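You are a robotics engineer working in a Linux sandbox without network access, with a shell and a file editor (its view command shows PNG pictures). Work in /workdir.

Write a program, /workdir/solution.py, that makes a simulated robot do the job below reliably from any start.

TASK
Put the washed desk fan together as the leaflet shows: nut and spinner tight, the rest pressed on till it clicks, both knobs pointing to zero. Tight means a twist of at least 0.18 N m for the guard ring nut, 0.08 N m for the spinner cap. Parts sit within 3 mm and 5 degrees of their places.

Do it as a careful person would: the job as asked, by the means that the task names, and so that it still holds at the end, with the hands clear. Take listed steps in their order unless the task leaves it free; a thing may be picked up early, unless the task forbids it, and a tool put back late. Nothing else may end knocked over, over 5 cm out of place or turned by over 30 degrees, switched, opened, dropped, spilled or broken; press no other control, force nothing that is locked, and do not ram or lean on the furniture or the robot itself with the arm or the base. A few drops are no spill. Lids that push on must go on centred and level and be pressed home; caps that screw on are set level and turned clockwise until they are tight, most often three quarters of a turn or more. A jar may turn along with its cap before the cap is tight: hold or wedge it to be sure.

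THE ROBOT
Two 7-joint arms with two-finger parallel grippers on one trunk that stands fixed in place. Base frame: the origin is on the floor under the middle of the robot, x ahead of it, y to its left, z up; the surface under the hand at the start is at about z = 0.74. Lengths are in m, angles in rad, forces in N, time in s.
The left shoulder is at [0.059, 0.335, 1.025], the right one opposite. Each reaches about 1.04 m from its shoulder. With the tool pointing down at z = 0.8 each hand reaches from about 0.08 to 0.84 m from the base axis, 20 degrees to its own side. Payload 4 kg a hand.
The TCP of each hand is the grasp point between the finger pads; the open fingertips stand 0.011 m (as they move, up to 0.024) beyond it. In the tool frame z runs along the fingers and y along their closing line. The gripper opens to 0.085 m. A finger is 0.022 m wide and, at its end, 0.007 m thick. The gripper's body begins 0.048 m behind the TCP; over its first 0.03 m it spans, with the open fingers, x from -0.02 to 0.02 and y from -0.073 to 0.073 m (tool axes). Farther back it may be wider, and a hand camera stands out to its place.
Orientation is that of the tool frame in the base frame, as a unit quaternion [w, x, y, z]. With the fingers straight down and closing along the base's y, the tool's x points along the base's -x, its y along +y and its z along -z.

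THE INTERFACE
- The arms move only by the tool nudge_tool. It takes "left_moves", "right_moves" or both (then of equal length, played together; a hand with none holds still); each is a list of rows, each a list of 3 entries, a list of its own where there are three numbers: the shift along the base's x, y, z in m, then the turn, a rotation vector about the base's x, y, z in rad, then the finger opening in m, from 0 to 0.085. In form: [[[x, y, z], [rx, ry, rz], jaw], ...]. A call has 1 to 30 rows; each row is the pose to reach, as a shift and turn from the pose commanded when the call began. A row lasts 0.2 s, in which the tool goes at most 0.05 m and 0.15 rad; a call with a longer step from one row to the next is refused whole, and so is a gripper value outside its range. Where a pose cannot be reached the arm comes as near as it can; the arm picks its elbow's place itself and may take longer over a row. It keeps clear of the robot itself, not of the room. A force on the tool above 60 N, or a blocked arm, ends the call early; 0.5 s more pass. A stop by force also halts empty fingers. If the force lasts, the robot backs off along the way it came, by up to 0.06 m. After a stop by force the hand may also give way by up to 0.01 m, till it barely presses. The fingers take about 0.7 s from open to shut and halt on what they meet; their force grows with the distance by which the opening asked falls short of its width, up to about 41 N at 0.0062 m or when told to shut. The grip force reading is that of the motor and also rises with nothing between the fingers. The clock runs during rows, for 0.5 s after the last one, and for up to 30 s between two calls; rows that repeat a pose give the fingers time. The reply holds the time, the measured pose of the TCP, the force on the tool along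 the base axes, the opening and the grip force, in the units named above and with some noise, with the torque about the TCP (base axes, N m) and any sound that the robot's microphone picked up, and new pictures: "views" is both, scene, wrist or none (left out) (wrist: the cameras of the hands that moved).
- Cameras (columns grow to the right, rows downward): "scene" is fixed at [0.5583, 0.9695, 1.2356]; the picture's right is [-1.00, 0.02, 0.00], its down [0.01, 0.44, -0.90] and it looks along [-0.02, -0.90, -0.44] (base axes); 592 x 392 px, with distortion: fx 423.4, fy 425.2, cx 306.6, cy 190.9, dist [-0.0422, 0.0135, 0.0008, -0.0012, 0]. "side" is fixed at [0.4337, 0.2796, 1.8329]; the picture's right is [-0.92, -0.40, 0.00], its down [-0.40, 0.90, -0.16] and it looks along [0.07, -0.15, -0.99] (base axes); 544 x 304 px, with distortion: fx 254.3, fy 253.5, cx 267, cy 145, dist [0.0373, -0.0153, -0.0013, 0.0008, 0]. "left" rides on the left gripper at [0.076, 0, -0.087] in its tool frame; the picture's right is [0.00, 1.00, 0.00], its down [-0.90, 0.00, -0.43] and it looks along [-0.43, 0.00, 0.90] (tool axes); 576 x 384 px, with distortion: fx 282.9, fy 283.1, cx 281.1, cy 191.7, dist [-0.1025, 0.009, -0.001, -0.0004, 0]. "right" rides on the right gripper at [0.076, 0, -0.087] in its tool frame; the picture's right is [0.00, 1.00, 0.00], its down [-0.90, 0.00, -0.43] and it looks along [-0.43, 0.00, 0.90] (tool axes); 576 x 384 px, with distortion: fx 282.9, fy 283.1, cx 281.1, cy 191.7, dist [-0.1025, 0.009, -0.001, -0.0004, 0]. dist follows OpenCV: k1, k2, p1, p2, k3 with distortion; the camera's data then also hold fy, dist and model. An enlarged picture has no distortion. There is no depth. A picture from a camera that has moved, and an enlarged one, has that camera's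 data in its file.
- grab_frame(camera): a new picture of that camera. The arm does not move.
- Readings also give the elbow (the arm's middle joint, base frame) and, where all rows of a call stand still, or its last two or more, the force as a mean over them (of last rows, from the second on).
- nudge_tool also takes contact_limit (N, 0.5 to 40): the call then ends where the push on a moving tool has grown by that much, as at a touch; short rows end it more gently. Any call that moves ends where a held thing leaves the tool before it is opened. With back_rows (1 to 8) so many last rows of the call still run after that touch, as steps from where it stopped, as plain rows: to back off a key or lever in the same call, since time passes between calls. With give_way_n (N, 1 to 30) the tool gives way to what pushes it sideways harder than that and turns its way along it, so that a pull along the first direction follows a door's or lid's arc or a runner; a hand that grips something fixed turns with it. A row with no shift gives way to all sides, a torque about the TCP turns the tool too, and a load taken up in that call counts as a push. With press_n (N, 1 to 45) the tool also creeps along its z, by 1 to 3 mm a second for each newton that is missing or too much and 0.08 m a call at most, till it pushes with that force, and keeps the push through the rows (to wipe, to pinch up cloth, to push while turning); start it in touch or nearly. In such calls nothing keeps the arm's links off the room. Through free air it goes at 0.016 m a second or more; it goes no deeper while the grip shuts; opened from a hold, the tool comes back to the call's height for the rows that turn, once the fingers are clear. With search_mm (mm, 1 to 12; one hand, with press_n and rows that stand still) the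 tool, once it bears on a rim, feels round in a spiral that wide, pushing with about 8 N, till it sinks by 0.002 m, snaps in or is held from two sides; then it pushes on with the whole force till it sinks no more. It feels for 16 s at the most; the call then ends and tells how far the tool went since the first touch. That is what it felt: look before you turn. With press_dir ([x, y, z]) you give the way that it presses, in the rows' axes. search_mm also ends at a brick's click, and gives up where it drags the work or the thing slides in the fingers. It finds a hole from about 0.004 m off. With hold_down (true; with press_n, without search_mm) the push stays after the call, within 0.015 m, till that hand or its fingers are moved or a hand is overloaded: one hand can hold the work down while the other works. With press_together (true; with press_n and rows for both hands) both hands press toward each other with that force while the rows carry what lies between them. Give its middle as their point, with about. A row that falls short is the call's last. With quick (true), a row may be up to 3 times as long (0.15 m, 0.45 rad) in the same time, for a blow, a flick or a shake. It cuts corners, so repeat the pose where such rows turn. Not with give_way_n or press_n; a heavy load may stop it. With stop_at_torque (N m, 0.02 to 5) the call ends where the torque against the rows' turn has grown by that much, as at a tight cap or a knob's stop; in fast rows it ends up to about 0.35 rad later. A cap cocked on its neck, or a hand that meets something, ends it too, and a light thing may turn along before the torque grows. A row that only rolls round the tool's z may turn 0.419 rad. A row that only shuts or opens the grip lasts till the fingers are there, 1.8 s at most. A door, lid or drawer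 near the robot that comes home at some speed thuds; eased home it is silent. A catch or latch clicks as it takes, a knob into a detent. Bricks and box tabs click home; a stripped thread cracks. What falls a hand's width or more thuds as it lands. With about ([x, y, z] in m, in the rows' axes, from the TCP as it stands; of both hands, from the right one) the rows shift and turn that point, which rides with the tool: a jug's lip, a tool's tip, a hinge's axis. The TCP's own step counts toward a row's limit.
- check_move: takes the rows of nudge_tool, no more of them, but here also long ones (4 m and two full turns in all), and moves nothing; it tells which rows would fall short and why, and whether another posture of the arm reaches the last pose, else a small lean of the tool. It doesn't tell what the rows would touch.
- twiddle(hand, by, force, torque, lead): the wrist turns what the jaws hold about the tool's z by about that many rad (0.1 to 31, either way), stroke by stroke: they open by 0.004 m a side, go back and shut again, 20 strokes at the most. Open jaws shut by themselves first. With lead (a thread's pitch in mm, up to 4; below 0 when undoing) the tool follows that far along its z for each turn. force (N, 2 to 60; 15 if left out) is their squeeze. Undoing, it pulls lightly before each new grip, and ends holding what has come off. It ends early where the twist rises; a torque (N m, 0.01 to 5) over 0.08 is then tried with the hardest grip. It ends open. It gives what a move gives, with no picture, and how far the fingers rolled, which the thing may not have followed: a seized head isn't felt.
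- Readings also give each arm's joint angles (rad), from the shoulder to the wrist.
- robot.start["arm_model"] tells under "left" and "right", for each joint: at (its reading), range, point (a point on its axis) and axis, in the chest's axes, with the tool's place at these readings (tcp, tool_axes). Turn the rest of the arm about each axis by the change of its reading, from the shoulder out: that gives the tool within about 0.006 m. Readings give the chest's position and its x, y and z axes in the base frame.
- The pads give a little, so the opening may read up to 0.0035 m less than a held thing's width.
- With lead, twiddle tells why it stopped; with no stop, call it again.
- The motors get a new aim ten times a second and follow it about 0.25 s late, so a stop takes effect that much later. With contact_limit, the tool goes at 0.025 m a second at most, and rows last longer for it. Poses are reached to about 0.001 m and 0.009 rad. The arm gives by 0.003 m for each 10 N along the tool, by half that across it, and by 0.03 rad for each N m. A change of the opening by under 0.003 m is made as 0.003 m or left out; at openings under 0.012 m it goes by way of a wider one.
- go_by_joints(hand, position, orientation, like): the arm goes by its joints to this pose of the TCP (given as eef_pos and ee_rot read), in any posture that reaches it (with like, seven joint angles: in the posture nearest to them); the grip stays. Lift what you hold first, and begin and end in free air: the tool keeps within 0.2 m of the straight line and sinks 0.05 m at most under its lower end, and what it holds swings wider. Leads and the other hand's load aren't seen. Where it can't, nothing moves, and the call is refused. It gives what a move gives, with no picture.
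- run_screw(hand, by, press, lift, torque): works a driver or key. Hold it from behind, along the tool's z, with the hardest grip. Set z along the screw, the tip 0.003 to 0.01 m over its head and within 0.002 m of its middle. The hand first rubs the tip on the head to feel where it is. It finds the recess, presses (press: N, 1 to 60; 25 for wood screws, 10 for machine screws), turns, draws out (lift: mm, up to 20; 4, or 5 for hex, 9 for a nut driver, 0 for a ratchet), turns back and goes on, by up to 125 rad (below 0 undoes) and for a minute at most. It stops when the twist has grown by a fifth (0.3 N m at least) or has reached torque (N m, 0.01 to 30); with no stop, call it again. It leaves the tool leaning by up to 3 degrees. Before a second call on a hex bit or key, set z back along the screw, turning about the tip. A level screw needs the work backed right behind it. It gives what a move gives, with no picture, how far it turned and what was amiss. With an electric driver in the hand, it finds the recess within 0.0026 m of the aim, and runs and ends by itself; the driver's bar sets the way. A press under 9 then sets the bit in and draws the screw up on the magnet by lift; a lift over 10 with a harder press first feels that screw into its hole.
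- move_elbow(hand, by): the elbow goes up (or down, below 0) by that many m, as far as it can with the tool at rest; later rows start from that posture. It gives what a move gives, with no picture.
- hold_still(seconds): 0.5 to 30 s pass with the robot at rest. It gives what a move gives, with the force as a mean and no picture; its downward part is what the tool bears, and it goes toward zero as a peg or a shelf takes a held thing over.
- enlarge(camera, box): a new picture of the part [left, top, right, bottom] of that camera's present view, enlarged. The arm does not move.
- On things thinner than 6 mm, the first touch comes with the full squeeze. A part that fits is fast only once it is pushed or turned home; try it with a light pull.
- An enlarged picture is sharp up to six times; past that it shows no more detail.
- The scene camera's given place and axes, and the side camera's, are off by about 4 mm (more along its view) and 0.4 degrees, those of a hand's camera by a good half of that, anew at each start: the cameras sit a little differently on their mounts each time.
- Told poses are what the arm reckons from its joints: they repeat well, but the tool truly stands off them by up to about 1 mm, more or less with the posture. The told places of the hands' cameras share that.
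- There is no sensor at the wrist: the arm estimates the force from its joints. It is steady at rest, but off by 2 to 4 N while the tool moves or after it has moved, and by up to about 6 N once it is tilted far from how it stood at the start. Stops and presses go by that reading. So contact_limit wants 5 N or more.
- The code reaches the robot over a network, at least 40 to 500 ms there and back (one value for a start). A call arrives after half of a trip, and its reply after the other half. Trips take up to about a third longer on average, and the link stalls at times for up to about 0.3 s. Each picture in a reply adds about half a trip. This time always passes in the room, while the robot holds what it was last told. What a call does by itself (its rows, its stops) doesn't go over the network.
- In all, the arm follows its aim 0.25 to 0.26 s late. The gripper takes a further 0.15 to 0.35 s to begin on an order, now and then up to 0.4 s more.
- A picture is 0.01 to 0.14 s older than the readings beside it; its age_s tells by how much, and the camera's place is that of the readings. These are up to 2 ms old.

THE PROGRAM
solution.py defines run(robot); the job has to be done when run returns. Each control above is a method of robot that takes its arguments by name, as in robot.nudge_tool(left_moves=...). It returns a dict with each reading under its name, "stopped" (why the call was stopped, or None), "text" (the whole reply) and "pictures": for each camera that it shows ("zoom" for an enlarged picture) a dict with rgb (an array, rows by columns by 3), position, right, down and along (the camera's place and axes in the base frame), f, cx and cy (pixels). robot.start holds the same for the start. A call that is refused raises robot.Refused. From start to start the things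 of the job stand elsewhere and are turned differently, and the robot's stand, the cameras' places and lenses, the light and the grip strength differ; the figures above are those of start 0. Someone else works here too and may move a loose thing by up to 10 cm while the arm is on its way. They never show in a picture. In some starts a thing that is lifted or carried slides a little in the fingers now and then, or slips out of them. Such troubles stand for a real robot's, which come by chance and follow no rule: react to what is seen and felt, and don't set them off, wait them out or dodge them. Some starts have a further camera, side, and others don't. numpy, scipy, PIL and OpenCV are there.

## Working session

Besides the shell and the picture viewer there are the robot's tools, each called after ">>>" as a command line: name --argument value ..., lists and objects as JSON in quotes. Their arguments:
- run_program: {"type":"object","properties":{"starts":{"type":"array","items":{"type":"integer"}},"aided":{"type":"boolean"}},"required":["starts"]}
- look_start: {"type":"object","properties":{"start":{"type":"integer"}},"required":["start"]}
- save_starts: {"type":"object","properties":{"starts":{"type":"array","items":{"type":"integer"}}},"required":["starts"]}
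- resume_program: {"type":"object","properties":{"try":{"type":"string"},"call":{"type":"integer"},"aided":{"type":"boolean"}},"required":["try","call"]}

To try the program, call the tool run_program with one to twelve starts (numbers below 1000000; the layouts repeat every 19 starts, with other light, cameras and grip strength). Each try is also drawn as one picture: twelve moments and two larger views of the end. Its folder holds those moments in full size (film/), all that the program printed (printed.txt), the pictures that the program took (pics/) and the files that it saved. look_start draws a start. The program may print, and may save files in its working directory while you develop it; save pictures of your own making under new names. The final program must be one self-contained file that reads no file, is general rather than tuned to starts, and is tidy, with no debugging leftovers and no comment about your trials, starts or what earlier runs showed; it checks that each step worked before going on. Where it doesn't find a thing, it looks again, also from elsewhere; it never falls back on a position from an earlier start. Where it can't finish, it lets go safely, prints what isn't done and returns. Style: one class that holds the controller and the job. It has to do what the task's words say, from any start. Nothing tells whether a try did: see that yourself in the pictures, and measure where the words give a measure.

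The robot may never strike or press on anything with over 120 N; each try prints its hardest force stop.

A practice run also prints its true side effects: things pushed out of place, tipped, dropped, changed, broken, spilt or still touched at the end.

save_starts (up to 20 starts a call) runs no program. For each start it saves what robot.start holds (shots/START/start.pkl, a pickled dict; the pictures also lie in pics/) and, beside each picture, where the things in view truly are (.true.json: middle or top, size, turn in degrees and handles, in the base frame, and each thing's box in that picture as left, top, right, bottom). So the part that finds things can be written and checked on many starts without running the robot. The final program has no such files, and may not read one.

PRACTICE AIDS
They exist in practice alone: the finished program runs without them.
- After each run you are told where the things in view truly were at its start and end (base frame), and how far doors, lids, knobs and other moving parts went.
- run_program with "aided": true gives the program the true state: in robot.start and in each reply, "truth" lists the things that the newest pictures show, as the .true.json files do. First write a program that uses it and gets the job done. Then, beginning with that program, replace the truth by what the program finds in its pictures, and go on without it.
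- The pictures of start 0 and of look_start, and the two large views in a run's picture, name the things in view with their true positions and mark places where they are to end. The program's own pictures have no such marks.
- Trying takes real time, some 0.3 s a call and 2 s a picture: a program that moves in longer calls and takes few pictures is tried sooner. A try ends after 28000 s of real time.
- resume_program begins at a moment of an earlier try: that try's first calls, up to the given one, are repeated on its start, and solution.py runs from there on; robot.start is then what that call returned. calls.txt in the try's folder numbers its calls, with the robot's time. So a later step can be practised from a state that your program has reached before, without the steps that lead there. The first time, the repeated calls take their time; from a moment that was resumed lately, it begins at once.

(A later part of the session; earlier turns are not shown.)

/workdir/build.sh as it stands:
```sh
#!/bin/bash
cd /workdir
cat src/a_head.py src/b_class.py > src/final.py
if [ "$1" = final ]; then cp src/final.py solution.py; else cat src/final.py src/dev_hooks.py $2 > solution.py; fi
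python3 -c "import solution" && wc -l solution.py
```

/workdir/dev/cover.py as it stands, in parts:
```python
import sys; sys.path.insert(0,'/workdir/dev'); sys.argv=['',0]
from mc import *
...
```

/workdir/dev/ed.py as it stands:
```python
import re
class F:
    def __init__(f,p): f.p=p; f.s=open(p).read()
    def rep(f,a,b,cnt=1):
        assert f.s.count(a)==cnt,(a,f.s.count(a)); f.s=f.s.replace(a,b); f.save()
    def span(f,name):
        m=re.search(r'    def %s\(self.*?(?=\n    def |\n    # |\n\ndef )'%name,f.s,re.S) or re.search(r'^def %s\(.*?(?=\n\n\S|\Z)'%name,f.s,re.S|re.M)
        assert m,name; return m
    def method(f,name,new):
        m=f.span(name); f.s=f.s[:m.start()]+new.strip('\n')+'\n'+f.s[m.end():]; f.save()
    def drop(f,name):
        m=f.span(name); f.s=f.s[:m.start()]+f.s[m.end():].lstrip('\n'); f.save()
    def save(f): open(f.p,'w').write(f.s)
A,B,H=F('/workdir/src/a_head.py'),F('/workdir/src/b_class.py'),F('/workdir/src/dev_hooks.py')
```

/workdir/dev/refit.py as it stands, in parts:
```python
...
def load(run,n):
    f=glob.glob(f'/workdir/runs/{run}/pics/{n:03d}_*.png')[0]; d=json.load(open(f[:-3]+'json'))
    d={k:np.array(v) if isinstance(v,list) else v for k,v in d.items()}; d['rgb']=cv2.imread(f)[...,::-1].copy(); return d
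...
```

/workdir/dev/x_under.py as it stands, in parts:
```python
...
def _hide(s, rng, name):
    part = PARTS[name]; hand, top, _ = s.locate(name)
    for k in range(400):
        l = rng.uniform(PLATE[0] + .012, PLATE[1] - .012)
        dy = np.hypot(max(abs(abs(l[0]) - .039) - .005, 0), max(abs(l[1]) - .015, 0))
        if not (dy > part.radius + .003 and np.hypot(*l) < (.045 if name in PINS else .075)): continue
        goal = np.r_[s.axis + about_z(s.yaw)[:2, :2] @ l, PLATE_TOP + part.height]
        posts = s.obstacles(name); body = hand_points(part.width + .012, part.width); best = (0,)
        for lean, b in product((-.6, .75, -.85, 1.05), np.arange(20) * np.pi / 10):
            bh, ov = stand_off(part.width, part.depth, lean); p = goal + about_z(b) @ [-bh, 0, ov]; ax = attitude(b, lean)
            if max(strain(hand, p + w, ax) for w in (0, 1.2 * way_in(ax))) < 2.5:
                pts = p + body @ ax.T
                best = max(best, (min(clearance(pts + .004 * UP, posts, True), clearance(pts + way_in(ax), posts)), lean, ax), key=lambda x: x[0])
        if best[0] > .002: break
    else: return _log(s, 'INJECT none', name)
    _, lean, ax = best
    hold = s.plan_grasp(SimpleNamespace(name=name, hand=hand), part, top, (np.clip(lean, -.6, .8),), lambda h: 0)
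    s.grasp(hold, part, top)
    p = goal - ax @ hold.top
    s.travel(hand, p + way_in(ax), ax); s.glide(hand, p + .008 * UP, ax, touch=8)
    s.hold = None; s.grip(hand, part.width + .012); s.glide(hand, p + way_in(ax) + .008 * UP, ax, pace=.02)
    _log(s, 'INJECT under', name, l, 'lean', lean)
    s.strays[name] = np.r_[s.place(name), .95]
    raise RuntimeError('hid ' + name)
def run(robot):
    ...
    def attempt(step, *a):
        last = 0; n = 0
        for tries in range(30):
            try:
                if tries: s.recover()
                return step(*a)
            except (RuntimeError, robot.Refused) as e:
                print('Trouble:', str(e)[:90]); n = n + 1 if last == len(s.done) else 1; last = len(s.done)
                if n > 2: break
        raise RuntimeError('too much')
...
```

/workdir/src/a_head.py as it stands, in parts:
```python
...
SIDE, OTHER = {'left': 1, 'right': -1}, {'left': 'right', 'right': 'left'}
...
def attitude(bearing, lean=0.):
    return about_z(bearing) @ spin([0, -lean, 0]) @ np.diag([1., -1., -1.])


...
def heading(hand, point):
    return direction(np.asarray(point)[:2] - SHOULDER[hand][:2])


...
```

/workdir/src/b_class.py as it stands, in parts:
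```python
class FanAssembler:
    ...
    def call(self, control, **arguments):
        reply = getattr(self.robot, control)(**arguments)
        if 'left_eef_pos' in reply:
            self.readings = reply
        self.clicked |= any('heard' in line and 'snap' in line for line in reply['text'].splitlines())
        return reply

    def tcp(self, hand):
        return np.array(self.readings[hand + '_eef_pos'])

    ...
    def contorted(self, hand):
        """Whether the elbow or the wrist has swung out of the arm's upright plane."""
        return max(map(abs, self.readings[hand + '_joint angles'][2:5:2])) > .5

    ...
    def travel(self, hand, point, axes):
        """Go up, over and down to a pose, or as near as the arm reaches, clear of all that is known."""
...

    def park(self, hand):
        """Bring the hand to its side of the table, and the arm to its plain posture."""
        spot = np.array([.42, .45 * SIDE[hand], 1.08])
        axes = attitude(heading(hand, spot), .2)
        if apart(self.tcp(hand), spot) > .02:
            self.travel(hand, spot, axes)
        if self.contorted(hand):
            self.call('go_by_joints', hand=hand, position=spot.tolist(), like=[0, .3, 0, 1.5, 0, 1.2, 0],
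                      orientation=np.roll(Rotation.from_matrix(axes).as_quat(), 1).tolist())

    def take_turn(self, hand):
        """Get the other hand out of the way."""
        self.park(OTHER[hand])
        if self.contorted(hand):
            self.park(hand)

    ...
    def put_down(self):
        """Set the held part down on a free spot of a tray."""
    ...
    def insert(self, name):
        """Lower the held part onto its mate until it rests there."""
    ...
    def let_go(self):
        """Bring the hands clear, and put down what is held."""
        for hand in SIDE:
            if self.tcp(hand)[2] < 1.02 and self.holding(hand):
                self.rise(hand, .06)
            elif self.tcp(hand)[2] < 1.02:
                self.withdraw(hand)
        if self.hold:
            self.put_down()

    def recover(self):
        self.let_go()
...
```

>>> run_program --starts '[91,92,99,98]' --aided true

```text
start 91: the program ran to its end; ended at 289 s after 165 calls; force stops 0; side effects: none; picture: runs/037_start91/film.png
truly, at the start (base frame, m): desk fan base middle [0.711, 0.096, 0.835], turned 170.0 degrees; rear fan guard middle [0.689, 0.393, 0.762], turned -180.0 degrees; fan rotor middle [0.551, -0.124, 0.758], turned -163.0 degrees; speed knob middle [0.557, 0.46, 0.752], turned -102.0 degrees; timer knob middle [0.654, 0.253, 0.752], turned 154.0 degrees; guard ring nut middle [0.531, 0.362, 0.751], turned 26.0 degrees; spinner cap middle [0.516, -0.24, 0.752], turned -93.0 degrees; front fan guard middle [0.688, -0.209, 0.771], turned -93.0 degrees; hub cover middle [0.512, 0.289, 0.753], turned -90.0 degrees; fan drying tray middle [0.629, -0.175, 0.745], turned -93.0 degrees; fan drying tray middle [0.626, 0.359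, 0.745], turned -90.0 degrees
truly, at the end (base frame, m): desk fan base middle [0.632, 0.078, 0.835], turned 168.0 degrees; rear fan guard middle [0.689, 0.393, 0.762], turned -180.0 degrees; fan rotor middle [0.551, -0.124, 0.758], turned -163.0 degrees; speed knob middle [0.618, 0.082, 0.778], turned 63.0 degrees; timer knob middle [0.654, 0.253, 0.752], turned 154.0 degrees; guard ring nut middle [0.531, 0.362, 0.751], turned 26.0 degrees; spinner cap middle [0.516, -0.24, 0.752], turned -93.0 degrees; front fan guard middle [0.688, -0.209, 0.771], turned -93.0 degrees; hub cover middle [0.512, 0.289, 0.753], turned -90.0 degrees; fan drying tray middle [0.626, 0.359, 0.745], turned -90.0 degrees
Trouble: the left hand was stopped: stopped in row 5 (left hand): the held thing left the tool; the
Trouble: hid speed knob
Trouble: the left arm does not reach where it should
Trouble: the left arm does not reach where it should
Giving up: too much.
Trouble: the left arm does not reach where it should.
Not done: speed knob, timer knob, rear guard, ring nut, rotor, spinner, front guard, hub cover.

start 92: the program ran to its end; ended at 234 s after 121 calls; force stops 0; side effects: none; picture: runs/037_start92/film.png
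truly, at the start (base frame, m): desk fan base middle [0.542, 0.13, 0.835], turned 91.0 degrees; rear fan guard middle [0.533, 0.472, 0.762], turned -176.0 degrees; fan rotor middle [0.379, -0.11, 0.758], turned -156.0 degrees; speed knob middle [0.338, 0.469, 0.752], turned -164.0 degrees; timer knob middle [0.507, 0.336, 0.752], turned 135.0 degrees; guard ring nut middle [0.487, 0.258, 0.747], turned -109.0 degrees; spinner cap middle [0.516, -0.065, 0.752], turned -35.0 degrees; front fan guard middle [0.525, -0.18, 0.771], turned -86.0 degrees; hub cover middle [0.362, 0.384, 0.753], turned 88.0 degrees; fan drying tray middle [0.462, -0.153, 0.745], turned -86.0 degrees; fan drying tray middle [0.472, 0.434, 0.745], turned -86.0 degrees
truly, at the end (base frame, m): desk fan base middle [0.542, 0.13, 0.835], turned 91.0 degrees; rear fan guard middle [0.533, 0.472, 0.762], turned -176.0 degrees; fan rotor middle [0.379, -0.11, 0.758], turned -156.0 degrees; speed knob middle [0.44, 0.36, 0.752], turned -37.0 degrees; timer knob middle [0.507, 0.336, 0.752], turned 135.0 degrees; guard ring nut middle [0.487, 0.258, 0.747], turned -109.0 degrees; spinner cap middle [0.516, -0.065, 0.752], turned -35.0 degrees; front fan guard middle [0.525, -0.18, 0.771], turned -86.0 degrees; hub cover middle [0.362, 0.384, 0.753], turned 88.0 degrees; fan drying tray middle [0.472, 0.434, 0.745], turned -86.0 degrees; green toddler t-shirt middle [0.5, 0.719, 0.762], its own corners (two of the hem, then the upper outer ends) [[0.546, 0.663, 0.756], [0.514, 0.666, 0.741], [0.529, 0.723, 0.741], [0.396, 0.666, 0.741]], the middle of its top edge [0.484, 0.754, 0.744], 23% lying open
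Trouble: the left arm does not reach where it should
Trouble: the left arm does not reach where it should
Trouble: the left arm does not reach where it should
Giving up: too much.
Not done: speed knob, timer knob, rear guard, ring nut, rotor, spinner, front guard, hub cover.

start 99: the program ran to its end; ended at 2321 s after 927 calls; force stops 0; side effects: none; picture: runs/037_start99/film.png
truly, at the start (base frame, m): desk fan base middle [0.604, 0.082, 0.835], turned -89.0 degrees; rear fan guard middle [0.633, 0.422, 0.762], turned -178.0 degrees; fan rotor middle [0.503, -0.154, 0.758], turned -162.0 degrees; speed knob middle [0.438, 0.372, 0.752], turned -2.0 degrees; timer knob middle [0.548, 0.216, 0.748], turned 87.0 degrees; guard ring nut middle [0.529, 0.31, 0.751], turned -88.0 degrees; spinner cap middle [0.473, -0.313, 0.752], turned -108.0 degrees; front fan guard middle [0.642, -0.236, 0.771], turned -92.0 degrees; hub cover middle [0.509, 0.484, 0.753], turned 105.0 degrees; fan drying tray middle [0.571, 0.386, 0.745], turned -88.0 degrees; fan drying tray middle [0.582, -0.204, 0.745], turned -92.0 degrees
truly, at the end (base frame, m): desk fan base middle [0.594, 0.081, 0.835], turned -92.0 degrees; rear fan guard middle [0.625, 0.08, 0.888], turned 151.0 degrees; fan rotor middle [0.624, 0.08, 0.907], turned -148.0 degrees; speed knob middle [0.531, 0.123, 0.779], turned -92.0 degrees; timer knob middle [0.529, 0.043, 0.779], turned -91.0 degrees; guard ring nut middle [0.624, 0.08, 0.886], turned 16.0 degrees; spinner cap middle [0.624, 0.08, 0.931], turned -142.0 degrees; front fan guard middle [0.625, 0.08, 0.928], turned -63.0 degrees; hub cover middle [0.556, 0.053, 0.787], turned -122.0 degrees; fan drying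 tray middle [0.571, 0.386, 0.745], turned -88.0 degrees; green toddler t-shirt middle [0.599, 0.67, 0.762], its own corners (two of the hem, then the upper outer ends) [[0.645, 0.614, 0.756], [0.613, 0.617, 0.741], [0.628, 0.673, 0.741], [0.496, 0.616, 0.741]], the middle of its top edge [0.584, 0.704, 0.744], 23% lying open; fan drying tray middle [0.581, -0.206, 0.745], turned -91.0 degrees
Trouble: hid speed knob
Trouble: the left arm does not reach where it should
Trouble: the left arm does not reach where it should
Trouble: hid ring nut
Trouble: the right arm does not reach where it should
Trouble: hid hub cover
Trouble: the hub cover is nowhere to be seen
Trouble: the hub cover is nowhere to be seen
Giving up: too much.
Not done: hub cover.

start 98: the program ran to its end; ended at 2357 s after 1091 calls; force stops 0; side effects: none; picture: runs/037_start98/film.png
truly, at the start (base frame, m): desk fan base middle [0.673, 0.01, 0.835], turned 103.0 degrees; rear fan guard middle [0.687, 0.293, 0.762], turned 179.0 degrees; fan rotor middle [0.545, -0.24, 0.758], turned -170.0 degrees; speed knob middle [0.491, 0.247, 0.752], turned 87.0 degrees; timer knob middle [0.687, 0.158, 0.752], turned 155.0 degrees; guard ring nut middle [0.577, 0.187, 0.751], turned -91.0 degrees; spinner cap middle [0.527, -0.387, 0.752], turned 139.0 degrees; front fan guard middle [0.671, -0.342, 0.771], turned -100.0 degrees; hub cover middle [0.507, 0.193, 0.753], turned -91.0 degrees; fan drying tray middle [0.616, -0.301, 0.745], turned -100.0 degrees; fan drying tray middle [0.623, 0.261, 0.745], turned -91.0 degrees
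truly, at the end (base frame, m): desk fan base middle [0.585, 0.013, 0.835], turned 103.0 degrees; rear fan guard middle [0.555, 0.006, 0.888], turned 151.0 degrees; fan rotor middle [0.556, 0.006, 0.907], turned -141.0 degrees; speed knob middle [0.657, -0.011, 0.779], turned 104.0 degrees; timer knob middle [0.638, 0.066, 0.779], turned 104.0 degrees; guard ring nut middle [0.556, 0.006, 0.886], turned -68.0 degrees; spinner cap middle [0.556, 0.006, 0.931], turned 29.0 degrees; front fan guard middle [0.555, 0.006, 0.928], turned -71.0 degrees; hub cover middle [0.555, 0.006, 0.957], turned -149.0 degrees; green toddler t-shirt middle [0.65, 0.569, 0.762], its own corners (two of the hem, then the upper outer ends) [[0.695, 0.513, 0.756], [0.664, 0.516, 0.741], [0.678, 0.573, 0.741], [0.546, 0.516, 0.741]], the middle of its top edge [0.634, 0.604, 0.744], 23% lying open; fan drying tray middle [0.616, -0.301, 0.745], turned -100.0 degrees; fan drying tray middle [0.624, 0.261, 0.745], turned -91.0 degrees
Trouble: the fingers did not close on the speed knob
Trouble: hid timer knob
Trouble: the left arm does not reach where it should
Trouble: it found no way there; nothing moved
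Trouble: hid spinner
Trouble: the fingers met something beside the spinner
Trouble: hid hub cover
The fan is assembled.
```

```bash
cd /workdir && cp dev/final_v2.py solution.py; for r in 91 92 99 98; do echo "== $r"; grep -E -B3 "does not reach where|found no way" runs/037_start$r/log.txt | grep -v '^--' | sed -E 's/ F \[.*gap/ gap/' | cut -c1-130 | awk 'NR%4==3 || NR%4==0'; done; for r in 99 98; do echo "== $r"; grep -E "INJECT|plan lean -?(0\.[6-9]|1)|FOUND|!!" runs/037_start$r/log.txt | cut -c1-140; done
```

```text
== 91
 278.4 #153       . left [0.6317 0.2773 1.0787] gap 0.0517 q [-1.1  0.3  3.  -2.1 -1.5]   
 278.4 #153 !! search RuntimeError('the left arm does not reach where it should')
 283.5 #159       . left [0.6241 0.2781 1.0764] gap 0.0517 q [-1.1  0.4  3.  -2.  -1.5]   
 283.5 #159 !! search RuntimeError('the left arm does not reach where it should')
== 92
 199.2 #107       . left [0.2703 0.4644 0.9296] gap 0.0275 q [ 2.   2.5 -0.6  0.7  2.3]   
 199.2 #107 !! put_down RuntimeError('the left arm does not reach where it should')
 205.6 #112       . left [0.2836 0.4556 0.9892] gap 0.0275 q [ 1.3  2.5 -0.8  0.9  2.2]   
 205.6 #112 !! put_down RuntimeError('the left arm does not reach where it should')
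== 99
 579.4 #251       . left [0.5035 0.2484 0.9253] gap 0.0272 q [-0.2  2.5 -2.9  0.5  3.1]   
 579.4 #251 !! put_down RuntimeError('the left arm does not reach where it should')
== 98
 975.1 #485       . left [0.419  0.4505 1.0798] gap 0.0568 q [-1.7  1.7 -2.6 -1.3  2.6]   
 975.1 #485 !! search Refused('it found no way there; nothing moved')
== 99
 165.9 #86   plan lean 0.75 twist 1.15 top [-0.004  -0.      0.0171]
 204.1 #98 INJECT under speed knob [-0.0183 -0.0356] lean 0.75
 302.3 #138   FOUND speed knob [0.5986 0.101  0.7786] tilt 1 r 0.041 TRUE [0.598, 0.101, 0.778] 0
 302.3 #138   plan lean 0.75 twist 0.40 top [-0.0018  0.      0.0149]
 403.7 #168   FOUND speed knob [0.4796 0.383  0.7524] tilt 0 r 0.339 TRUE [0.479, 0.383, 0.752] 0
 546.1 #236   plan lean 0.80 twist -0.82 top [-0.0018 -0.      0.0149]
 579.4 #251 !! put_down RuntimeError('the left arm does not reach where it should')
 647.1 #274   FOUND timer knob [0.5002 0.3794 0.7526] tilt 0 r 0.326 TRUE [0.5, 0.379, 0.752] 0
 803.4 #365   plan lean -0.60 twist 0.88 top [0.003  0.     0.0141]
 852.4 #384 INJECT under ring nut [ 0.044  -0.0482] lean -0.85
1034.6 #443   FOUND ring nut [0.5891 0.0373 0.7767] tilt 0 r 0.063 TRUE [0.589, 0.038, 0.777] 0
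1034.6 #443   plan lean 1.05 twist 0.61 top [-0.0031  0.      0.0137]
1156.8 #478   FOUND ring nut [0.632 0.34  0.751] tilt 0 r 0.258 TRUE [0.632, 0.34, 0.751] 0
1297.7 #552   plan lean 0.80 twist 1.11 top [-0.0018  0.      0.0149]
1407.1 #589   FOUND spinner [0.6188 0.319  0.7519] tilt 1 r 0.239 TRUE [0.619, 0.319, 0.752] 0
1573.1 #681   plan lean -0.60 twist 0.93 top [0.0041 0.     0.0149]
1620.7 #698 INJECT under hub cover [ 0.0244 -0.0681] lean -0.85
1944.8 #809 !! recover RuntimeError('the hub cover is nowhere to be seen')
2294.4 #922 !! recover RuntimeError('the hub cover is nowhere to be seen')
== 98
 190.2 #110   plan lean 0.80 twist -0.86 top [-0.004   0.      0.0171]
 329.7 #196   plan lean 0.80 twist -0.78 top [-0.0018 -0.      0.0149]
 363.4 #208 INJECT under timer knob [0.0116 0.0365] lean 1.05
 643.5 #324   FOUND timer knob [0.5184 0.0083 0.7788] tilt 3 r 0.035 TRUE [0.518, 0.008, 0.778] 0
 643.5 #324   plan lean 0.75 twist 0.82 top [-0.0018 -0.      0.0149]
 749.9 #359   FOUND timer knob [0.5412 0.2632 0.7527] tilt 1 r 0.260 TRUE [0.541, 0.263, 0.752] 0
 935.2 #467   plan lean 0.80 twist -0.67 top [-0.0032 -0.      0.0142]
 975.1 #485 !! search Refused('it found no way there; nothing moved')
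1017.5 #500   FOUND ring nut [0.6404 0.1998 0.751 ] tilt 0 r 0.216 TRUE [0.64, 0.2, 0.751] 0
1139.5 #576   plan lean -0.60 twist -1.03 top [ 0.0016 -0.      0.0148]
1177.7 #590 INJECT under spinner [0.0431 0.0575] lean -0.6
1433.7 #693   FOUND spinner [0.489  0.0312 0.7789] tilt 0 r 0.070 TRUE [0.489, 0.031, 0.778] 0
1433.7 #693   plan lean -0.60 twist -2.43 top [0.0016 0.     0.0148]
1467.6 #702 !! fetch RuntimeError('the fingers met something beside the spinner')
1723.4 #803   FOUND spinner [0.4894 0.0312 0.7784] tilt 1 r 0.070 TRUE [0.489, 0.031, 0.778] 0
1723.4 #803   plan lean 1.05 twist -0.75 top [-0.0016 -0.      0.0143]
1841.8 #841   FOUND spinner [0.572  0.2216 0.7518] tilt 2 r 0.219 TRUE [0.572, 0.221, 0.752] 0
2014.3 #942   plan lean -0.60 twist 0.92 top [0.0041 0.     0.0149]
2045.0 #953 INJECT under hub cover [ 0.0204 -0.0576] lean -0.85
2168.4 #1004   FOUND hub cover [0.6065 0.0329 0.7787] tilt 7 r 0.060 TRUE [0.606, 0.033, 0.779] 0
2168.4 #1004   plan lean -0.85 twist 1.65 top [ 0.0043 -0.      0.015 ]
2257.4 #1036   FOUND hub cover [0.5434 0.2185 0.7526] tilt 2 r 0.215 TRUE [0.543, 0.218, 0.753] 0
```

```bash
cd /workdir && f(){ sed -E 's/ F \[.*gap/ gap/; s/  +/ /g' | cut -c1-110; }; awk '$1>232 && $1<280' runs/037_start91/log.txt | f; echo; awk '$1>302 && $1<350' runs/037_start99/log.txt | f | grep -E '\. |>' | tail -16; echo; awk '$1>1050 && $1<1110' runs/037_start99/log.txt | f | grep -E '\. |>' | head -16; echo;  awk '$1>1455 && $1<1470' runs/037_start98/log.txt | cut -c1-150
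```

```text
 235.6 #133 . left [0.5247 0.3561 0.9802] gap 0.0392 q [ 0.4 1.8 0.7 1.1 -2.1] 
 237.2 #134 . left [0.5242 0.356 0.87 ] gap 0.0392 q [ 0.4 1.9 0.8 0.8 -2.3] 
 243.7 #135 . left [0.5553 0.4513 0.7785] gap 0.0392 q [ 0.5 1.9 1. 0.5 -2.4] {'contact_limit': 10} 
 244.9 #136 . left [0.556 0.4509 0.7763] gap 0.0392 q [ 0.5 1.9 1. 0.5 -2.4] {'contact_limit': 10} 
 246.1 #137 . left [0.5558 0.4515 0.7723] gap 0.0392 q [ 0.5 1.9 1. 0.5 -2.4] {'contact_limit': 10} 
 247.4 #138 . left [0.5558 0.4515 0.7724] gap 0.0275 q [ 0.5 1.9 1. 0.5 -2.4] 
 249.8 #139 . left [0.5246 0.3553 0.8696] gap 0.0275 q [ 0.4 1.9 0.8 0.8 -2.3] 
 255.8 #140 . left [0.6527 0.2233 0.8657] gap 0.0275 q [-0.9 1.1 3. -1.2 -1.3] 
 257.3 #141 . left [0.6649 0.2116 0.8655] gap 0.0275 q [-0.8 0.6 3. -1.7 -1.2] 
 263.8 #142 . left [0.627 0.0956 0.8042] gap 0.0275 q [-0.5 0.9 2.6 -1.3 -1. ] {'contact_limit': 8} 
 265.1 #143 . left [0.627 0.0956 0.8043] gap 0.0396 q [-0.5 0.9 2.6 -1.3 -1. ] 
 267.5 #144 . left [0.6646 0.2115 0.8729] gap 0.0396 q [-0.5 0.6 2.7 -1.7 -1.1] 
 267.5 #144 INJECT under speed knob [ 0.0099 -0.0364] lean 1.05
 267.5 #144 > recover
 268.8 #145 . left [0.6646 0.2114 0.873 ] gap 0.0517 q [-0.5 0.6 2.7 -1.7 -1.1] 
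 270.6 #146 . left [0.6641 0.2858 0.9225] gap 0.0517 q [-0.4 0.4 2.6 -1.9 -1.2] 
 270.6 #146 > search speed knob
 272.9 #147 . left [0.638 0.2776 1.0806] gap 0.0517 q [-0.7 0.4 2.7 -2.1 -1.4] 
 273.9 #148 . left [0.6375 0.2783 1.0797] gap 0.0517 q [-0.9 0.3 2.9 -2.1 -1.5] 
 275.0 #149 . left [0.6368 0.2777 1.0794] gap 0.0517 q [-1.1 0.3 3. -2. -1.5] 
 275.8 #150 . left [0.6358 0.2775 1.0796] gap 0.0517 q [-1.1 0.3 3.1 -2.1 -1.5] 
 276.7 #151 . left [0.6343 0.2784 1.0798] gap 0.0517 q [-1.1 0.3 3. -2. -1.5] 
 277.5 #152 . left [0.6324 0.2779 1.0786] gap 0.0517 q [-1.1 0.4 3. -2. -1.5] 
 278.4 #153 . left [0.6317 0.2773 1.0787] gap 0.0517 q [-1.1 0.3 3. -2.1 -1.5] 
 278.4 #153 !! search RuntimeError('the left arm does not reach where it should')
 278.4 #153 > recover
 278.4 #153 > search speed knob
 279.3 #154 . left [0.6302 0.2783 1.0787] gap 0.0517 q [-1.1 0.4 3. -2. -1.5] 

 315.4 #140 . left [0.4944 0.1009 0.9437] gap 0.0396 q [ 1.2 2.2 -0.5 0.1 -0.2] 
 317.0 #141 . left [0.494 0.1012 0.9014] gap 0.0396 q [ 0.9 2.3 -0.6 -0.1 -0.2] 
 323.6 #142 . left [0.5893 0.1012 0.8052] gap 0.0396 q [ 0.5 2.1 -0.4 -0.3 -0.3] {'contact_limit': 10} 
 325.1 #143 . left [0.5903 0.1009 0.8023] gap 0.0396 q [ 0.5 2.1 -0.4 -0.3 -0.3] {'contact_limit': 10} 
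 326.5 #144 . left [0.5896 0.1009 0.7991] gap 0.0396 q [ 0.5 2.1 -0.4 -0.3 -0.3] {'contact_limit': 10} 
 328.2 #145 . left [0.5897 0.1009 0.7993] gap 0.0276 q [ 0.5 2.1 -0.4 -0.3 -0.3] 
 330.8 #146 . left [0.4946 0.1015 0.9012] gap 0.0276 q [ 0.9 2.3 -0.6 -0.1 -0.2] 
 330.8 #146 > put_down
 336.7 #147 . left [0.4784 0.387 0.9014] gap 0.0276 q [ 0. 1.8 2.5 -1.1 -0.8] 
 338.3 #148 . left [0.4788 0.3862 0.824 ] gap 0.0276 q [-0. 1.8 2.4 -0.9 -0.7] 
 342.3 #149 . left [0.4788 0.3874 0.7762] gap 0.0276 q [-0. 1.9 2.4 -0.9 -0.6] {'contact_limit': 8} STOP stopp
 342.3 #149 > release left
 343.7 #150 . left [0.4788 0.3873 0.7762] gap 0.0392 q [-0. 1.9 2.4 -0.9 -0.6] 
 345.3 #151 . left [0.4788 0.3874 0.816 ] gap 0.0392 q [ 0. 1.8 2.4 -0.9 -0.7] 
 345.3 #151 > search speed knob
 348.0 #152 . left [0.4791 0.3873 1.0804] gap 0.0392 q [ 0.1 1.5 2.6 -1.6 -1.1] 

1050.8 #444 . left [0.5589 0.0188 1.0806] gap 0.0853 q [-0.9 0.6 0.6 1.9 1.8] 
1056.3 #445 . left [0.4195 0.4506 1.08 ] gap 0.0853 q [-0.4 1.7 0. 1.2 -0. ] 
1057.6 #446 . left [0.4198 0.4501 1.0799] gap 0.0853 q [-0.4 1.7 0. 1.2 -0. ] 
1063.5 #447 . left [0.458 0.0231 1.0802] gap 0.0584 q [-0.3 2. 1.3 1.2 -2.1] 
1066.0 #448 . left [0.4581 0.0243 0.8625] gap 0.0584 q [-0.2 2.2 1.7 1.1 -2.9] 
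1072.7 #449 . left [0.5787 0.036 0.7994] gap 0.0584 q [-0.1 2. 2. 1. -2.9] {'contact_limit': 10} 
1074.1 #450 . left [0.5787 0.0359 0.7962] gap 0.0584 q [-0.1 2. 2. 1. -2.9] {'contact_limit': 10} 
1075.6 #451 . left [0.579 0.0371 0.7934] gap 0.0584 q [-0.1 2. 2. 1. -2.9] {'contact_limit': 10} 
1077.7 #452 . left [0.5793 0.0363 0.7929] gap 0.0456 q [-0.1 2. 2. 1. -2.9] 
1080.3 #453 . left [0.4578 0.0241 0.863 ] gap 0.0456 q [-0.2 2.2 1.7 1.1 -2.9] 
1080.3 #453 > put_down
1083.2 #454 . left [0.4582 0.0243 0.9426] gap 0.0456 q [-0.2 2.1 1.6 1.1 -2.6] 
1087.1 #455 . left [0.6349 0.3398 0.9434] gap 0.0448 q [ 0.9 1.9 2. -0.5 -2.1] 
1089.3 #456 . left [0.6352 0.3401 0.8206] gap 0.0448 q [ 0.6 2. 1.2 -0.4 -1.3] 
1092.4 #457 . left [0.6355 0.3396 0.7775] gap 0.0448 q [ 0.7 2. 1. -0.5 -1.2] {'contact_limit': 8} STOP stoppe
1092.4 #457 > release left

1456.3 #698       . left [0.406  0.0878 1.0803] F [-0.5, 1.3, -0.8] Tz -0.05 gap 0.0405 q [0.1 1.6 0.5 1.3 1.5]   
1458.1 #699       . left [0.4034 0.0221 1.0804] F [1.6, 0.7, -0.8] Tz -0.12 gap 0.0405 q [-0.   1.7  0.6  1.1  1.7]   
1460.1 #700       . left [0.403  0.0225 0.9151] F [1.6, 0.9, -0.1] Tz 0.05 gap 0.0405 q [0.1 2.  0.9 0.7 1.2]   
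1466.5 #701       . left [0.4814 0.0299 0.8074] F [-2.4, 0.1, 1.9] Tz 0.12 gap 0.0405 q [0.3 2.  1.3 0.3 0.9] {'contact_limit': 10}  
1467.6 #702       . left [0.4801 0.0293 0.8059] F [-1.3, 0.1, 0.5] Tz 0.11 gap 0.0405 q [0.3 2.  1.3 0.3 0.9] {'contact_limit': 10}  STOP stopped in r
1467.6 #702 !! fetch RuntimeError('the fingers met something beside the spinner')
1467.6 #702 > recover
1468.8 #703       . left [0.4797 0.0297 0.8059] F [-0.7, 0.0, 0.5] Tz 0.01 gap 0.0524 q [0.3 2.  1.3 0.3 0.9]   
```

```bash
cd /workdir && python3 - <<'EOF'
import pickle,glob
s=pickle.load(open(sorted(glob.glob('shots/*/start.pkl'))[0],'rb'))
m=s['arm_model']['left']
print(m if not isinstance(m,dict) else {k:v for k,v in m.items() if k!='joints'})
for j in (m['joints'] if isinstance(m,dict) and 'joints' in m else []): print(j)
EOF
ls dev
```

```text
{'at': [-0.18972, 0.18535, -0.63163, 1.55299, 0.10996, 1.4392, 2.69392], 'range': [[-3.05433, 3.05433], [-2.19911, 2.19911], [-3.05433, 3.05433], [0.03491, 2.53073], [-3.05433, 3.05433], [-2.04204, 2.04204], [-3.05433, 3.05433]], 'point': [[0.06, 0.33, -0.1284], [0.059, 0.3353, 0.0], [0.0959, 0.3489, 0.2068], [0.1313, 0.3504, 0.4142], [0.3148, 0.2551, 0.3876], [0.4094, 0.2095, 0.3737], [0.4093, 0.2093, 0.2062]], 'axis': [[0.0, 0.0, -1.0], [-0.1886, 0.9821, 0.0], [0.181, 0.0348, 0.9829], [0.4177, 0.902, -0.1088], [0.8934, -0.4296, -0.1313], [0.4333, 0.9012, 0.0], [-0.0001, 0.0, -1.0]], 'slides': [False, False, False, False, False, False, False], 'tcp': [0.4093, 0.2093, 0.0642], 'tool_axes': [[-1.0, 0.0005, 0.0001], [0.0005, 1.0, 0.0], [-0.0001, 0.0, -1.0]]}
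a_head_v2.py
b_class_v2.py
bundle.pkl
col.py
collect.py
cover.py
det.py
drops.py
ed.py
ev.sh
f.sh
final_v1.py
final_v2.py
fit.py
holds.py
inject.py
knobturn.py
ld.py
mc.py
plan_test.py
plans.py
poses.py
refit.py
show.py
showp.py
t1.py
t2.py
t3.py
t4.py
t_pose.py
t_stray.py
x_dropdata.py
x_drops.py
x_guard.py
x_motor.py
x_press.py
x_under.py
x_upto_nut.py
xb.sh
```

```bash
cd /workdir && cat > /tmp/e.py <<'EOF'
import sys; sys.path.insert(0,'/workdir/dev')
from ed import *
B.method('park','''
    def park(self, hand):
        """Bring the hand to its side of the table, and the arm to its plain posture, also if it sticks on the way."""
        spot = np.array([.42, .45 * SIDE[hand], 1.08])
        axes = attitude(heading(hand, spot), .2)
        try:
            if np.linalg.norm(self.tcp(hand) - spot) > .025:
                self.travel(hand, spot, axes)
        finally:
            if self.contorted(hand) and self.tcp(hand)[2] > 1.05:
                self.call('go_by_joints', hand=hand, position=spot.tolist(), like=[0, .3, 0, 1.5, 0, 1.2, 0],
                          orientation=np.roll(Rotation.from_matrix(axes).as_quat(), 1).tolist())
''')
B.rep('''        if self.hold:
            self.put_down()
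''','''        if self.hold:
            self.take_turn(self.hold.hand)
            self.put_down()
''')
EOF
python3 /tmp/e.py && sed -i 's/if n > 2: break/if n > 3: break/; s/(np.clip(lean, -.6, .8),)/(np.clip(lean, -.6, .8 if apart(top, SHOULDER[hand]) > .45 else .5),)/' dev/x_under.py && ./build.sh x dev/x_under.py
```

```text
1629 solution.py
```

>>> run_program --starts '[91,92,97,102]' --aided true

```text
start 91: the program ran to its end; ended at 2517 s after 1176 calls; force stops 0; side effects: none; picture: runs/038_start91/film.png
truly, at the start (base frame, m): desk fan base middle [0.711, 0.096, 0.835], turned 170.0 degrees; rear fan guard middle [0.689, 0.393, 0.762], turned -180.0 degrees; fan rotor middle [0.551, -0.124, 0.758], turned -163.0 degrees; speed knob middle [0.557, 0.46, 0.752], turned -102.0 degrees; timer knob middle [0.654, 0.253, 0.752], turned 154.0 degrees; guard ring nut middle [0.531, 0.362, 0.751], turned 26.0 degrees; spinner cap middle [0.516, -0.24, 0.752], turned -93.0 degrees; front fan guard middle [0.688, -0.209, 0.771], turned -93.0 degrees; hub cover middle [0.512, 0.289, 0.753], turned -90.0 degrees; fan drying tray middle [0.629, -0.175, 0.745], turned -93.0 degrees; fan drying tray middle [0.626, 0.359, 0.745], turned -90.0 degrees
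truly, at the end (base frame, m): desk fan base middle [0.631, 0.079, 0.835], turned 169.0 degrees; rear fan guard middle [0.625, 0.05, 0.888], turned 139.0 degrees; fan rotor middle [0.625, 0.049, 0.907], turned -152.0 degrees; speed knob middle [0.683, 0.134, 0.779], turned 169.0 degrees; timer knob middle [0.604, 0.149, 0.779], turned 169.0 degrees; guard ring nut middle [0.625, 0.049, 0.886], turned 20.0 degrees; spinner cap middle [0.625, 0.049, 0.931], turned 31.0 degrees; front fan guard middle [0.625, 0.05, 0.928], turned -64.0 degrees; hub cover middle [0.625, 0.05, 0.957], turned -164.0 degrees; fan drying tray middle [0.626, 0.359, 0.745], turned -90.0 degrees; green toddler t-shirt middle [0.65, 0.669, 0.762], its own corners (two of the hem, then the upper outer ends) [[0.695, 0.613, 0.756], [0.664, 0.616, 0.741], [0.679, 0.673, 0.741], [0.546, 0.616, 0.741]], the middle of its top edge [0.634, 0.704, 0.744], 23% lying open
Trouble: hid speed knob
Trouble: hid timer knob
Trouble: the rear guard does not lie in the fingers as it should
Trouble: hid ring nut
Trouble: hid spinner
Trouble: the fingers met something beside the spinner
Trouble: the left arm does not reach where it should
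The fan is assembled.

start 92: the program ran to its end; ended at 1386 s after 699 calls; force stops 0; side effects: none; picture: runs/038_start92/film.png
truly, at the start (base frame, m): desk fan base middle [0.542, 0.13, 0.835], turned 91.0 degrees; rear fan guard middle [0.533, 0.472, 0.762], turned -176.0 degrees; fan rotor middle [0.379, -0.11, 0.758], turned -156.0 degrees; speed knob middle [0.338, 0.469, 0.752], turned -164.0 degrees; timer knob middle [0.507, 0.336, 0.752], turned 135.0 degrees; guard ring nut middle [0.487, 0.258, 0.747], turned -109.0 degrees; spinner cap middle [0.516, -0.065, 0.752], turned -35.0 degrees; front fan guard middle [0.525, -0.18, 0.771], turned -86.0 degrees; hub cover middle [0.362, 0.384, 0.753], turned 88.0 degrees; fan drying tray middle [0.462, -0.153, 0.745], turned -86.0 degrees; fan drying tray middle [0.472, 0.434, 0.745], turned -86.0 degrees
truly, at the end (base frame, m): desk fan base middle [0.536, 0.124, 0.835], turned 93.0 degrees; rear fan guard middle [0.507, 0.122, 0.888], turned 144.0 degrees; fan rotor middle [0.506, 0.123, 0.907], turned -139.0 degrees; speed knob middle [0.602, 0.088, 0.779], turned 93.0 degrees; timer knob middle [0.598, 0.168, 0.779], turned 93.0 degrees; guard ring nut middle [0.506, 0.123, 0.886], turned 132.0 degrees; spinner cap middle [0.506, 0.122, 0.931], turned -78.0 degrees; front fan guard middle [0.507, 0.122, 0.928], turned -58.0 degrees; hub cover middle [0.507, 0.122, 0.957], turned 45.0 degrees; fan drying tray middle [0.472, 0.434, 0.745], turned -86.0 degrees; green toddler t-shirt middle [0.5, 0.719, 0.762], its own corners (two of the hem, then the upper outer ends) [[0.546, 0.663, 0.756], [0.514, 0.666, 0.741], [0.529, 0.723, 0.741], [0.396, 0.666, 0.741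]], the middle of its top edge [0.484, 0.754, 0.744], 23% lying open
Trouble: the fingers did not close on the speed knob
Trouble: the left arm does not reach where it should
Trouble: hid ring nut
Trouble: the fingers met something beside the spinner
Trouble: hid hub cover
The fan is assembled.

start 97: the program ran to its end; ended at 206 s after 124 calls; force stops 0; side effects: dfan speed is still touched; picture: runs/038_start97/film.png
truly, at the start (base frame, m): desk fan base middle [0.725, 0.142, 0.835], turned -111.0 degrees; rear fan guard middle [0.735, 0.466, 0.762], turned -178.0 degrees; fan rotor middle [0.583, -0.118, 0.758], turned -160.0 degrees; speed knob middle [0.608, 0.498, 0.752], turned -80.0 degrees; timer knob middle [0.614, 0.35, 0.752], turned -11.0 degrees; guard ring nut middle [0.75, 0.332, 0.751], turned -60.0 degrees; spinner cap middle [0.552, -0.27, 0.752], turned 116.0 degrees; front fan guard middle [0.724, -0.198, 0.771], turned -90.0 degrees; hub cover middle [0.539, 0.321, 0.753], turned 97.0 degrees; fan drying tray middle [0.663, -0.167, 0.745], turned -90.0 degrees; fan drying tray middle [0.673, 0.431, 0.745], turned -88.0 degrees
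truly, at the end (base frame, m): desk fan base middle [0.618, 0.08, 0.835], turned -111.0 degrees; rear fan guard middle [0.735, 0.466, 0.762], turned -178.0 degrees; fan rotor middle [0.583, -0.118, 0.758], turned -160.0 degrees; speed knob middle [0.416, 0.448, 1.057], turned -48.0 degrees; timer knob middle [0.614, 0.35, 0.752], turned -11.0 degrees; guard ring nut middle [0.75, 0.332, 0.751], turned -60.0 degrees; spinner cap middle [0.552, -0.27, 0.752], turned 116.0 degrees; front fan guard middle [0.724, -0.198, 0.771], turned -90.0 degrees; hub cover middle [0.539, 0.321, 0.753], turned 97.0 degrees; fan drying tray middle [0.673, 0.431, 0.745], turned -88.0 degrees
Trouble: the left arm does not reach where it should
Trouble: it found no way there; nothing moved
Trouble: it found no way there; nothing moved
Trouble: it found no way there; nothing moved
Giving up: too much.
Trouble: it found no way there; nothing moved.
Trouble: it found no way there; nothing moved.
Not done: speed knob, timer knob, rear guard, ring nut, rotor, spinner, front guard, hub cover.

start 102: the program ran to its end; ended at 1086 s after 469 calls; force stops 0; side effects: dfan timer is still touched; picture: runs/038_start102/film.png
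truly, at the start (base frame, m): desk fan base middle [0.646, -0.004, 0.835], turned 39.0 degrees; rear fan guard middle [0.637, 0.351, 0.762], turned 177.0 degrees; fan rotor middle [0.493, -0.255, 0.758], turned -156.0 degrees; speed knob middle [0.481, 0.396, 0.752], turned -151.0 degrees; timer knob middle [0.599, 0.212, 0.752], turned 151.0 degrees; guard ring nut middle [0.531, 0.219, 0.751], turned -89.0 degrees; spinner cap middle [0.471, -0.375, 0.752], turned -86.0 degrees; front fan guard middle [0.639, -0.325, 0.771], turned -86.0 degrees; hub cover middle [0.438, 0.291, 0.753], turned 93.0 degrees; fan drying tray middle [0.576, -0.298, 0.745], turned -86.0 degrees; fan drying tray middle [0.575, 0.294, 0.745], turned -89.0 degrees
truly, at the end (base frame, m): desk fan base middle [0.588, 0.006, 0.835], turned 39.0 degrees; rear fan guard middle [0.637, 0.351, 0.762], turned 177.0 degrees; fan rotor middle [0.493, -0.255, 0.758], turned -156.0 degrees; speed knob middle [0.596, -0.069, 0.779], turned 39.0 degrees; timer knob middle [0.423, 0.45, 1.051], turned 49.0 degrees; guard ring nut middle [0.531, 0.219, 0.751], turned -89.0 degrees; spinner cap middle [0.471, -0.375, 0.752], turned -86.0 degrees; front fan guard middle [0.639, -0.325, 0.771], turned -86.0 degrees; hub cover middle [0.438, 0.291, 0.753], turned 93.0 degrees; green toddler t-shirt middle [0.6, 0.569, 0.762], its own corners (two of the hem, then the upper outer ends) [[0.645, 0.513, 0.756], [0.614, 0.516, 0.741], [0.628, 0.573, 0.741], [0.496, 0.516, 0.741]], the middle of its top edge [0.584, 0.604, 0.744], 23% lying open; fan drying tray middle [0.576, -0.298, 0.745], turned -86.0 degrees; fan drying tray middle [0.575, 0.294, 0.745], turned -89.0 degrees
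Trouble: the left arm does not reach where it should
Trouble: hid timer knob
Trouble: the fingers met something beside the timer knob
Trouble: the fingers met something beside the timer knob
Trouble: the left arm does not reach where it should
Giving up: too much.
Trouble: the left arm does not reach where it should.
Not done: timer knob, rear guard, ring nut, rotor, spinner, front guard, hub cover.
```

```bash
cd /workdir && cp dev/final_v2.py solution.py; f(){ sed -E 's/ F \[.*gap/ gap/; s/  +/ /g; s/gap [0-9.]+ //' | cut -c1-100; }; awk '$1>175' runs/038_start97/log.txt | f | grep -E '\. |>|plan' | awk 'NR<26'; echo; grep -E "INJECT|plan lean|FOUND|!!" runs/038_start102/log.txt | cut -c1-140; grep -B2 -E "met something|does not reach" runs/038_start102/log.txt | grep '\. left' | cut -c1-125;  grep -B2 -E "met something" runs/038_start91/log.txt | grep '\. left' | cut -c1-125; grep -E "INJECT|plan lean -?(0\.[6-9]|1)|!!" runs/038_start91/log.txt | cut -c1-90 | tail -7
```

```text
 175.5 #103 . left [0.5541 0.485 1.0795] q [-0.3 1.3 0.1 1.2 -0.1] 
 177.1 #104 . left [0.5535 0.4852 0.98 ] q [-0.3 1.6 0.2 1. -0.1] 
 177.1 #106 > plan_grasp
 177.1 #106 plan lean 0.80 twist -0.61 top [-0.0018 -0. 0.0149]
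 181.5 #107 . left [0.5033 0.5315 0.9803] q [-1.3 2. -0. 0.4 1. ] 
 183.1 #108 . left [0.5029 0.531 0.87 ] q [-1. 2.1 0.1 0.1 1.1] 
 189.5 #109 . left [0.5987 0.501 0.7791] q [-0.8 2. 0.1 -0.1 1.1] {'contact_limit': 10} 
 190.7 #110 . left [0.5983 0.5006 0.7751] q [-0.8 2. 0.1 -0.1 1.1] {'contact_limit': 10} 
 191.9 #111 . left [0.5983 0.5006 0.7729] q [-0.8 2. 0.1 -0.2 1.1] {'contact_limit': 10} 
 193.4 #112 . left [0.5983 0.5006 0.7731] q [-0.8 2. 0.1 -0.2 1.1] 
 195.8 #113 . left [0.5028 0.5315 0.8705] q [-1. 2.1 0.1 0.1 1. ] 
 197.6 #114 . left [0.5006 0.4013 0.8696] q [-1. 2.5 -0.2 -0.7 0.9] 
 198.3 #115 . left [0.5005 0.3998 0.8696] q [-1. 2.5 -0.2 -0.7 0.9] 
 199.2 #116 . left [0.5013 0.3991 0.8696] q [-1. 2.5 -0.2 -0.7 1. ] 
 199.2 #116 > recover
 200.8 #117 . left [0.5164 0.4061 0.9297] q [-1.1 2.4 -0.3 -0.4 0.9] 
 202.6 #118 . left [0.5162 0.4066 1.0796] q [-1.7 2.1 -0.3 0.3 0.8] 
 205.0 #119 . left [0.4202 0.4495 1.0801] q [-2. 1.7 -0.1 1.2 0.2] 
 205.0 #119 > recover
 205.0 #119 > recover

 209.6 #111   plan lean 0.50 twist 0.89 top [-0.0011 -0.      0.0147]
 301.6 #145   FOUND speed knob [0.6806 0.2204 0.7527] tilt 1 r 0.213 TRUE [0.681, 0.221, 0.752] 0
 347.2 #166   plan lean 0.00 twist 0.28 top [0.     0.     0.0111]
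 430.2 #215   plan lean 0.80 twist -0.62 top [-0.0018 -0.      0.0149]
 463.2 #226 INJECT under timer knob [-0.0092  0.0311] lean 1.05
 631.4 #293   FOUND timer knob [0.5416 0.0613 0.7788] tilt 1 r 0.033 TRUE [0.542, 0.062, 0.778] 0
 631.4 #293   plan lean -0.60 twist 2.29 top [0.0016 0.     0.0148]
 660.0 #300 !! fetch RuntimeError('the fingers met something beside the timer knob')
 827.2 #367   FOUND timer knob [0.5419 0.0597 0.7789] tilt 1 r 0.032 TRUE [0.542, 0.06, 0.778] 0
 827.2 #367   plan lean -0.60 twist 2.40 top [ 0.0016 -0.      0.0148]
 855.9 #374 !! fetch RuntimeError('the fingers met something beside the timer knob')
1024.4 #443   FOUND timer knob [0.5417 0.0591 0.7788] tilt 1 r 0.032 TRUE [0.542, 0.059, 0.778] 0
1024.4 #443   plan lean -0.60 twist 2.08 top [0.0016 0.     0.0148]
1070.5 #460 !! put_down RuntimeError('the left arm does not reach where it should')
1079.1 #466 !! put_down RuntimeError('the left arm does not reach where it should')
 654.9 #299       . left [0.5236 0.1459 0.916 ] F [-1.8, 2.0, 1.8] Tz 0.18 gap 0.0397 q [-0.1  1.8 -0.8  0.8 -1.3]   
 660.0 #300       . left [0.5389 0.0913 0.8371] F [0.1, 1.3, 0.4] Tz 0.16 gap 0.0397 q [-0.2  1.8 -0.9  0.5 -1.2] {'contact_l
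 850.7 #373       . left [0.5149 0.1421 0.9163] F [-1.8, 1.3, 2.9] Tz 0.22 gap 0.0397 q [-0.2  1.9 -0.8  0.7 -1.4]   
 855.9 #374       . left [0.5335 0.0872 0.8352] F [-2.1, 3.3, 1.9] Tz 0.28 gap 0.0397 q [-0.3  1.9 -0.9  0.4 -1.2] {'contact_
1069.5 #459       . left [0.5924 0.1728 0.9118] F [-0.8, 1.0, 0.8] Tz 0.13 gap 0.0269 q [-0.4  0.4  0.   2.  -0.6]   
1070.5 #460       . left [0.5916 0.1735 0.9102] F [-1.4, 0.7, 0.2] Tz 0.14 gap 0.0269 q [-0.4  0.4  0.   2.1 -0.6]   
1078.1 #465       . left [0.589  0.1772 0.9274] F [-2.1, 0.0, -0.4] Tz 0.0 gap 0.0264 q [-0.3  0.4 -0.   2.  -0.5]   
1079.1 #466       . left [0.5889 0.1776 0.9249] F [-2.6, 0.2, -0.4] Tz 0.08 gap 0.0264 q [-0.3  0.4  0.   2.  -0.5]   
1125.5 #533 INJECT under ring nut [ 0.0124 -0.067 ] lean 1.05
1173.2 #553   plan lean 1.05 twist -0.59 top [-0.0031  0.      0.0137]
1412.9 #667   plan lean -0.60 twist 0.85 top [0.0016 0.     0.0148]
1448.1 #680 INJECT under spinner [ 0.031  -0.0547] lean -0.85
1576.6 #729 !! fetch RuntimeError('the fingers met something beside the spinner')
2093.9 #939   plan lean 1.05 twist -0.66 top [-0.0016 -0.      0.0143]
2349.1 #1088   plan lean -0.60 twist 0.82 top [ 0.0041 -0.      0.0149]
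```

```bash
cd /workdir && for r in 038_start102 038_start91 038_start92 037_start98; do grep -B3 -E "met something" runs/$r/log.txt | grep -E 'STOP|gap' | tail -n 3 | sed -E 's/  +/ /g' | grep -E "STOP|0.0[0-9]+ q \[[^]]*\] $" | cut -c1-300; echo; done
```

```text
 848.5 #372 . left [0.5153 0.141 1.0797] F [-3.2, 2.8, 0.2] Tz 0.24 gap 0.0397 q [-0.1 1.6 -0.6 1.1 -1.7] 
 850.7 #373 . left [0.5149 0.1421 0.9163] F [-1.8, 1.3, 2.9] Tz 0.22 gap 0.0397 q [-0.2 1.9 -0.8 0.7 -1.4] 
 855.9 #374 . left [0.5335 0.0872 0.8352] F [-2.1, 3.3, 1.9] Tz 0.28 gap 0.0397 q [-0.3 1.9 -0.9 0.4 -1.2] {'contact_limit': 10} STOP stopped in row 4 (left hand): the force on the tool changed by as much as was asked; the commanded pose now lies on the row's line, as far along as th

1568.9 #727 . right [ 0.6909 -0.0898 0.9111] F [-0.1, -0.4, 0.1] Tz -0.09 gap 0.04 q [ 0.2 0.8 -0.4 1.3 -1.7] 
1576.6 #729 . right [ 0.691 -0.0482 0.7889] F [-0.3, -1.5, 1.3] Tz -0.04 gap 0.04 q [ 0.1 0.9 -0.5 1.1 -1.6] {'contact_limit': 10} STOP stopped in row 3 (right hand): the force on the tool changed by as much as was asked; the commanded pose now lies on the row's line, as far along as t


1460.1 #700 . left [0.403 0.0225 0.9151] F [1.6, 0.9, -0.1] Tz 0.05 gap 0.0405 q [0.1 2. 0.9 0.7 1.2] 
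1467.6 #702 . left [0.4801 0.0293 0.8059] F [-1.3, 0.1, 0.5] Tz 0.11 gap 0.0405 q [0.3 2. 1.3 0.3 0.9] {'contact_limit': 10} STOP stopped in row 3 (left hand): the force on the tool changed by as much as was asked; the commanded pose now lies on the row's line, as far along as th
```

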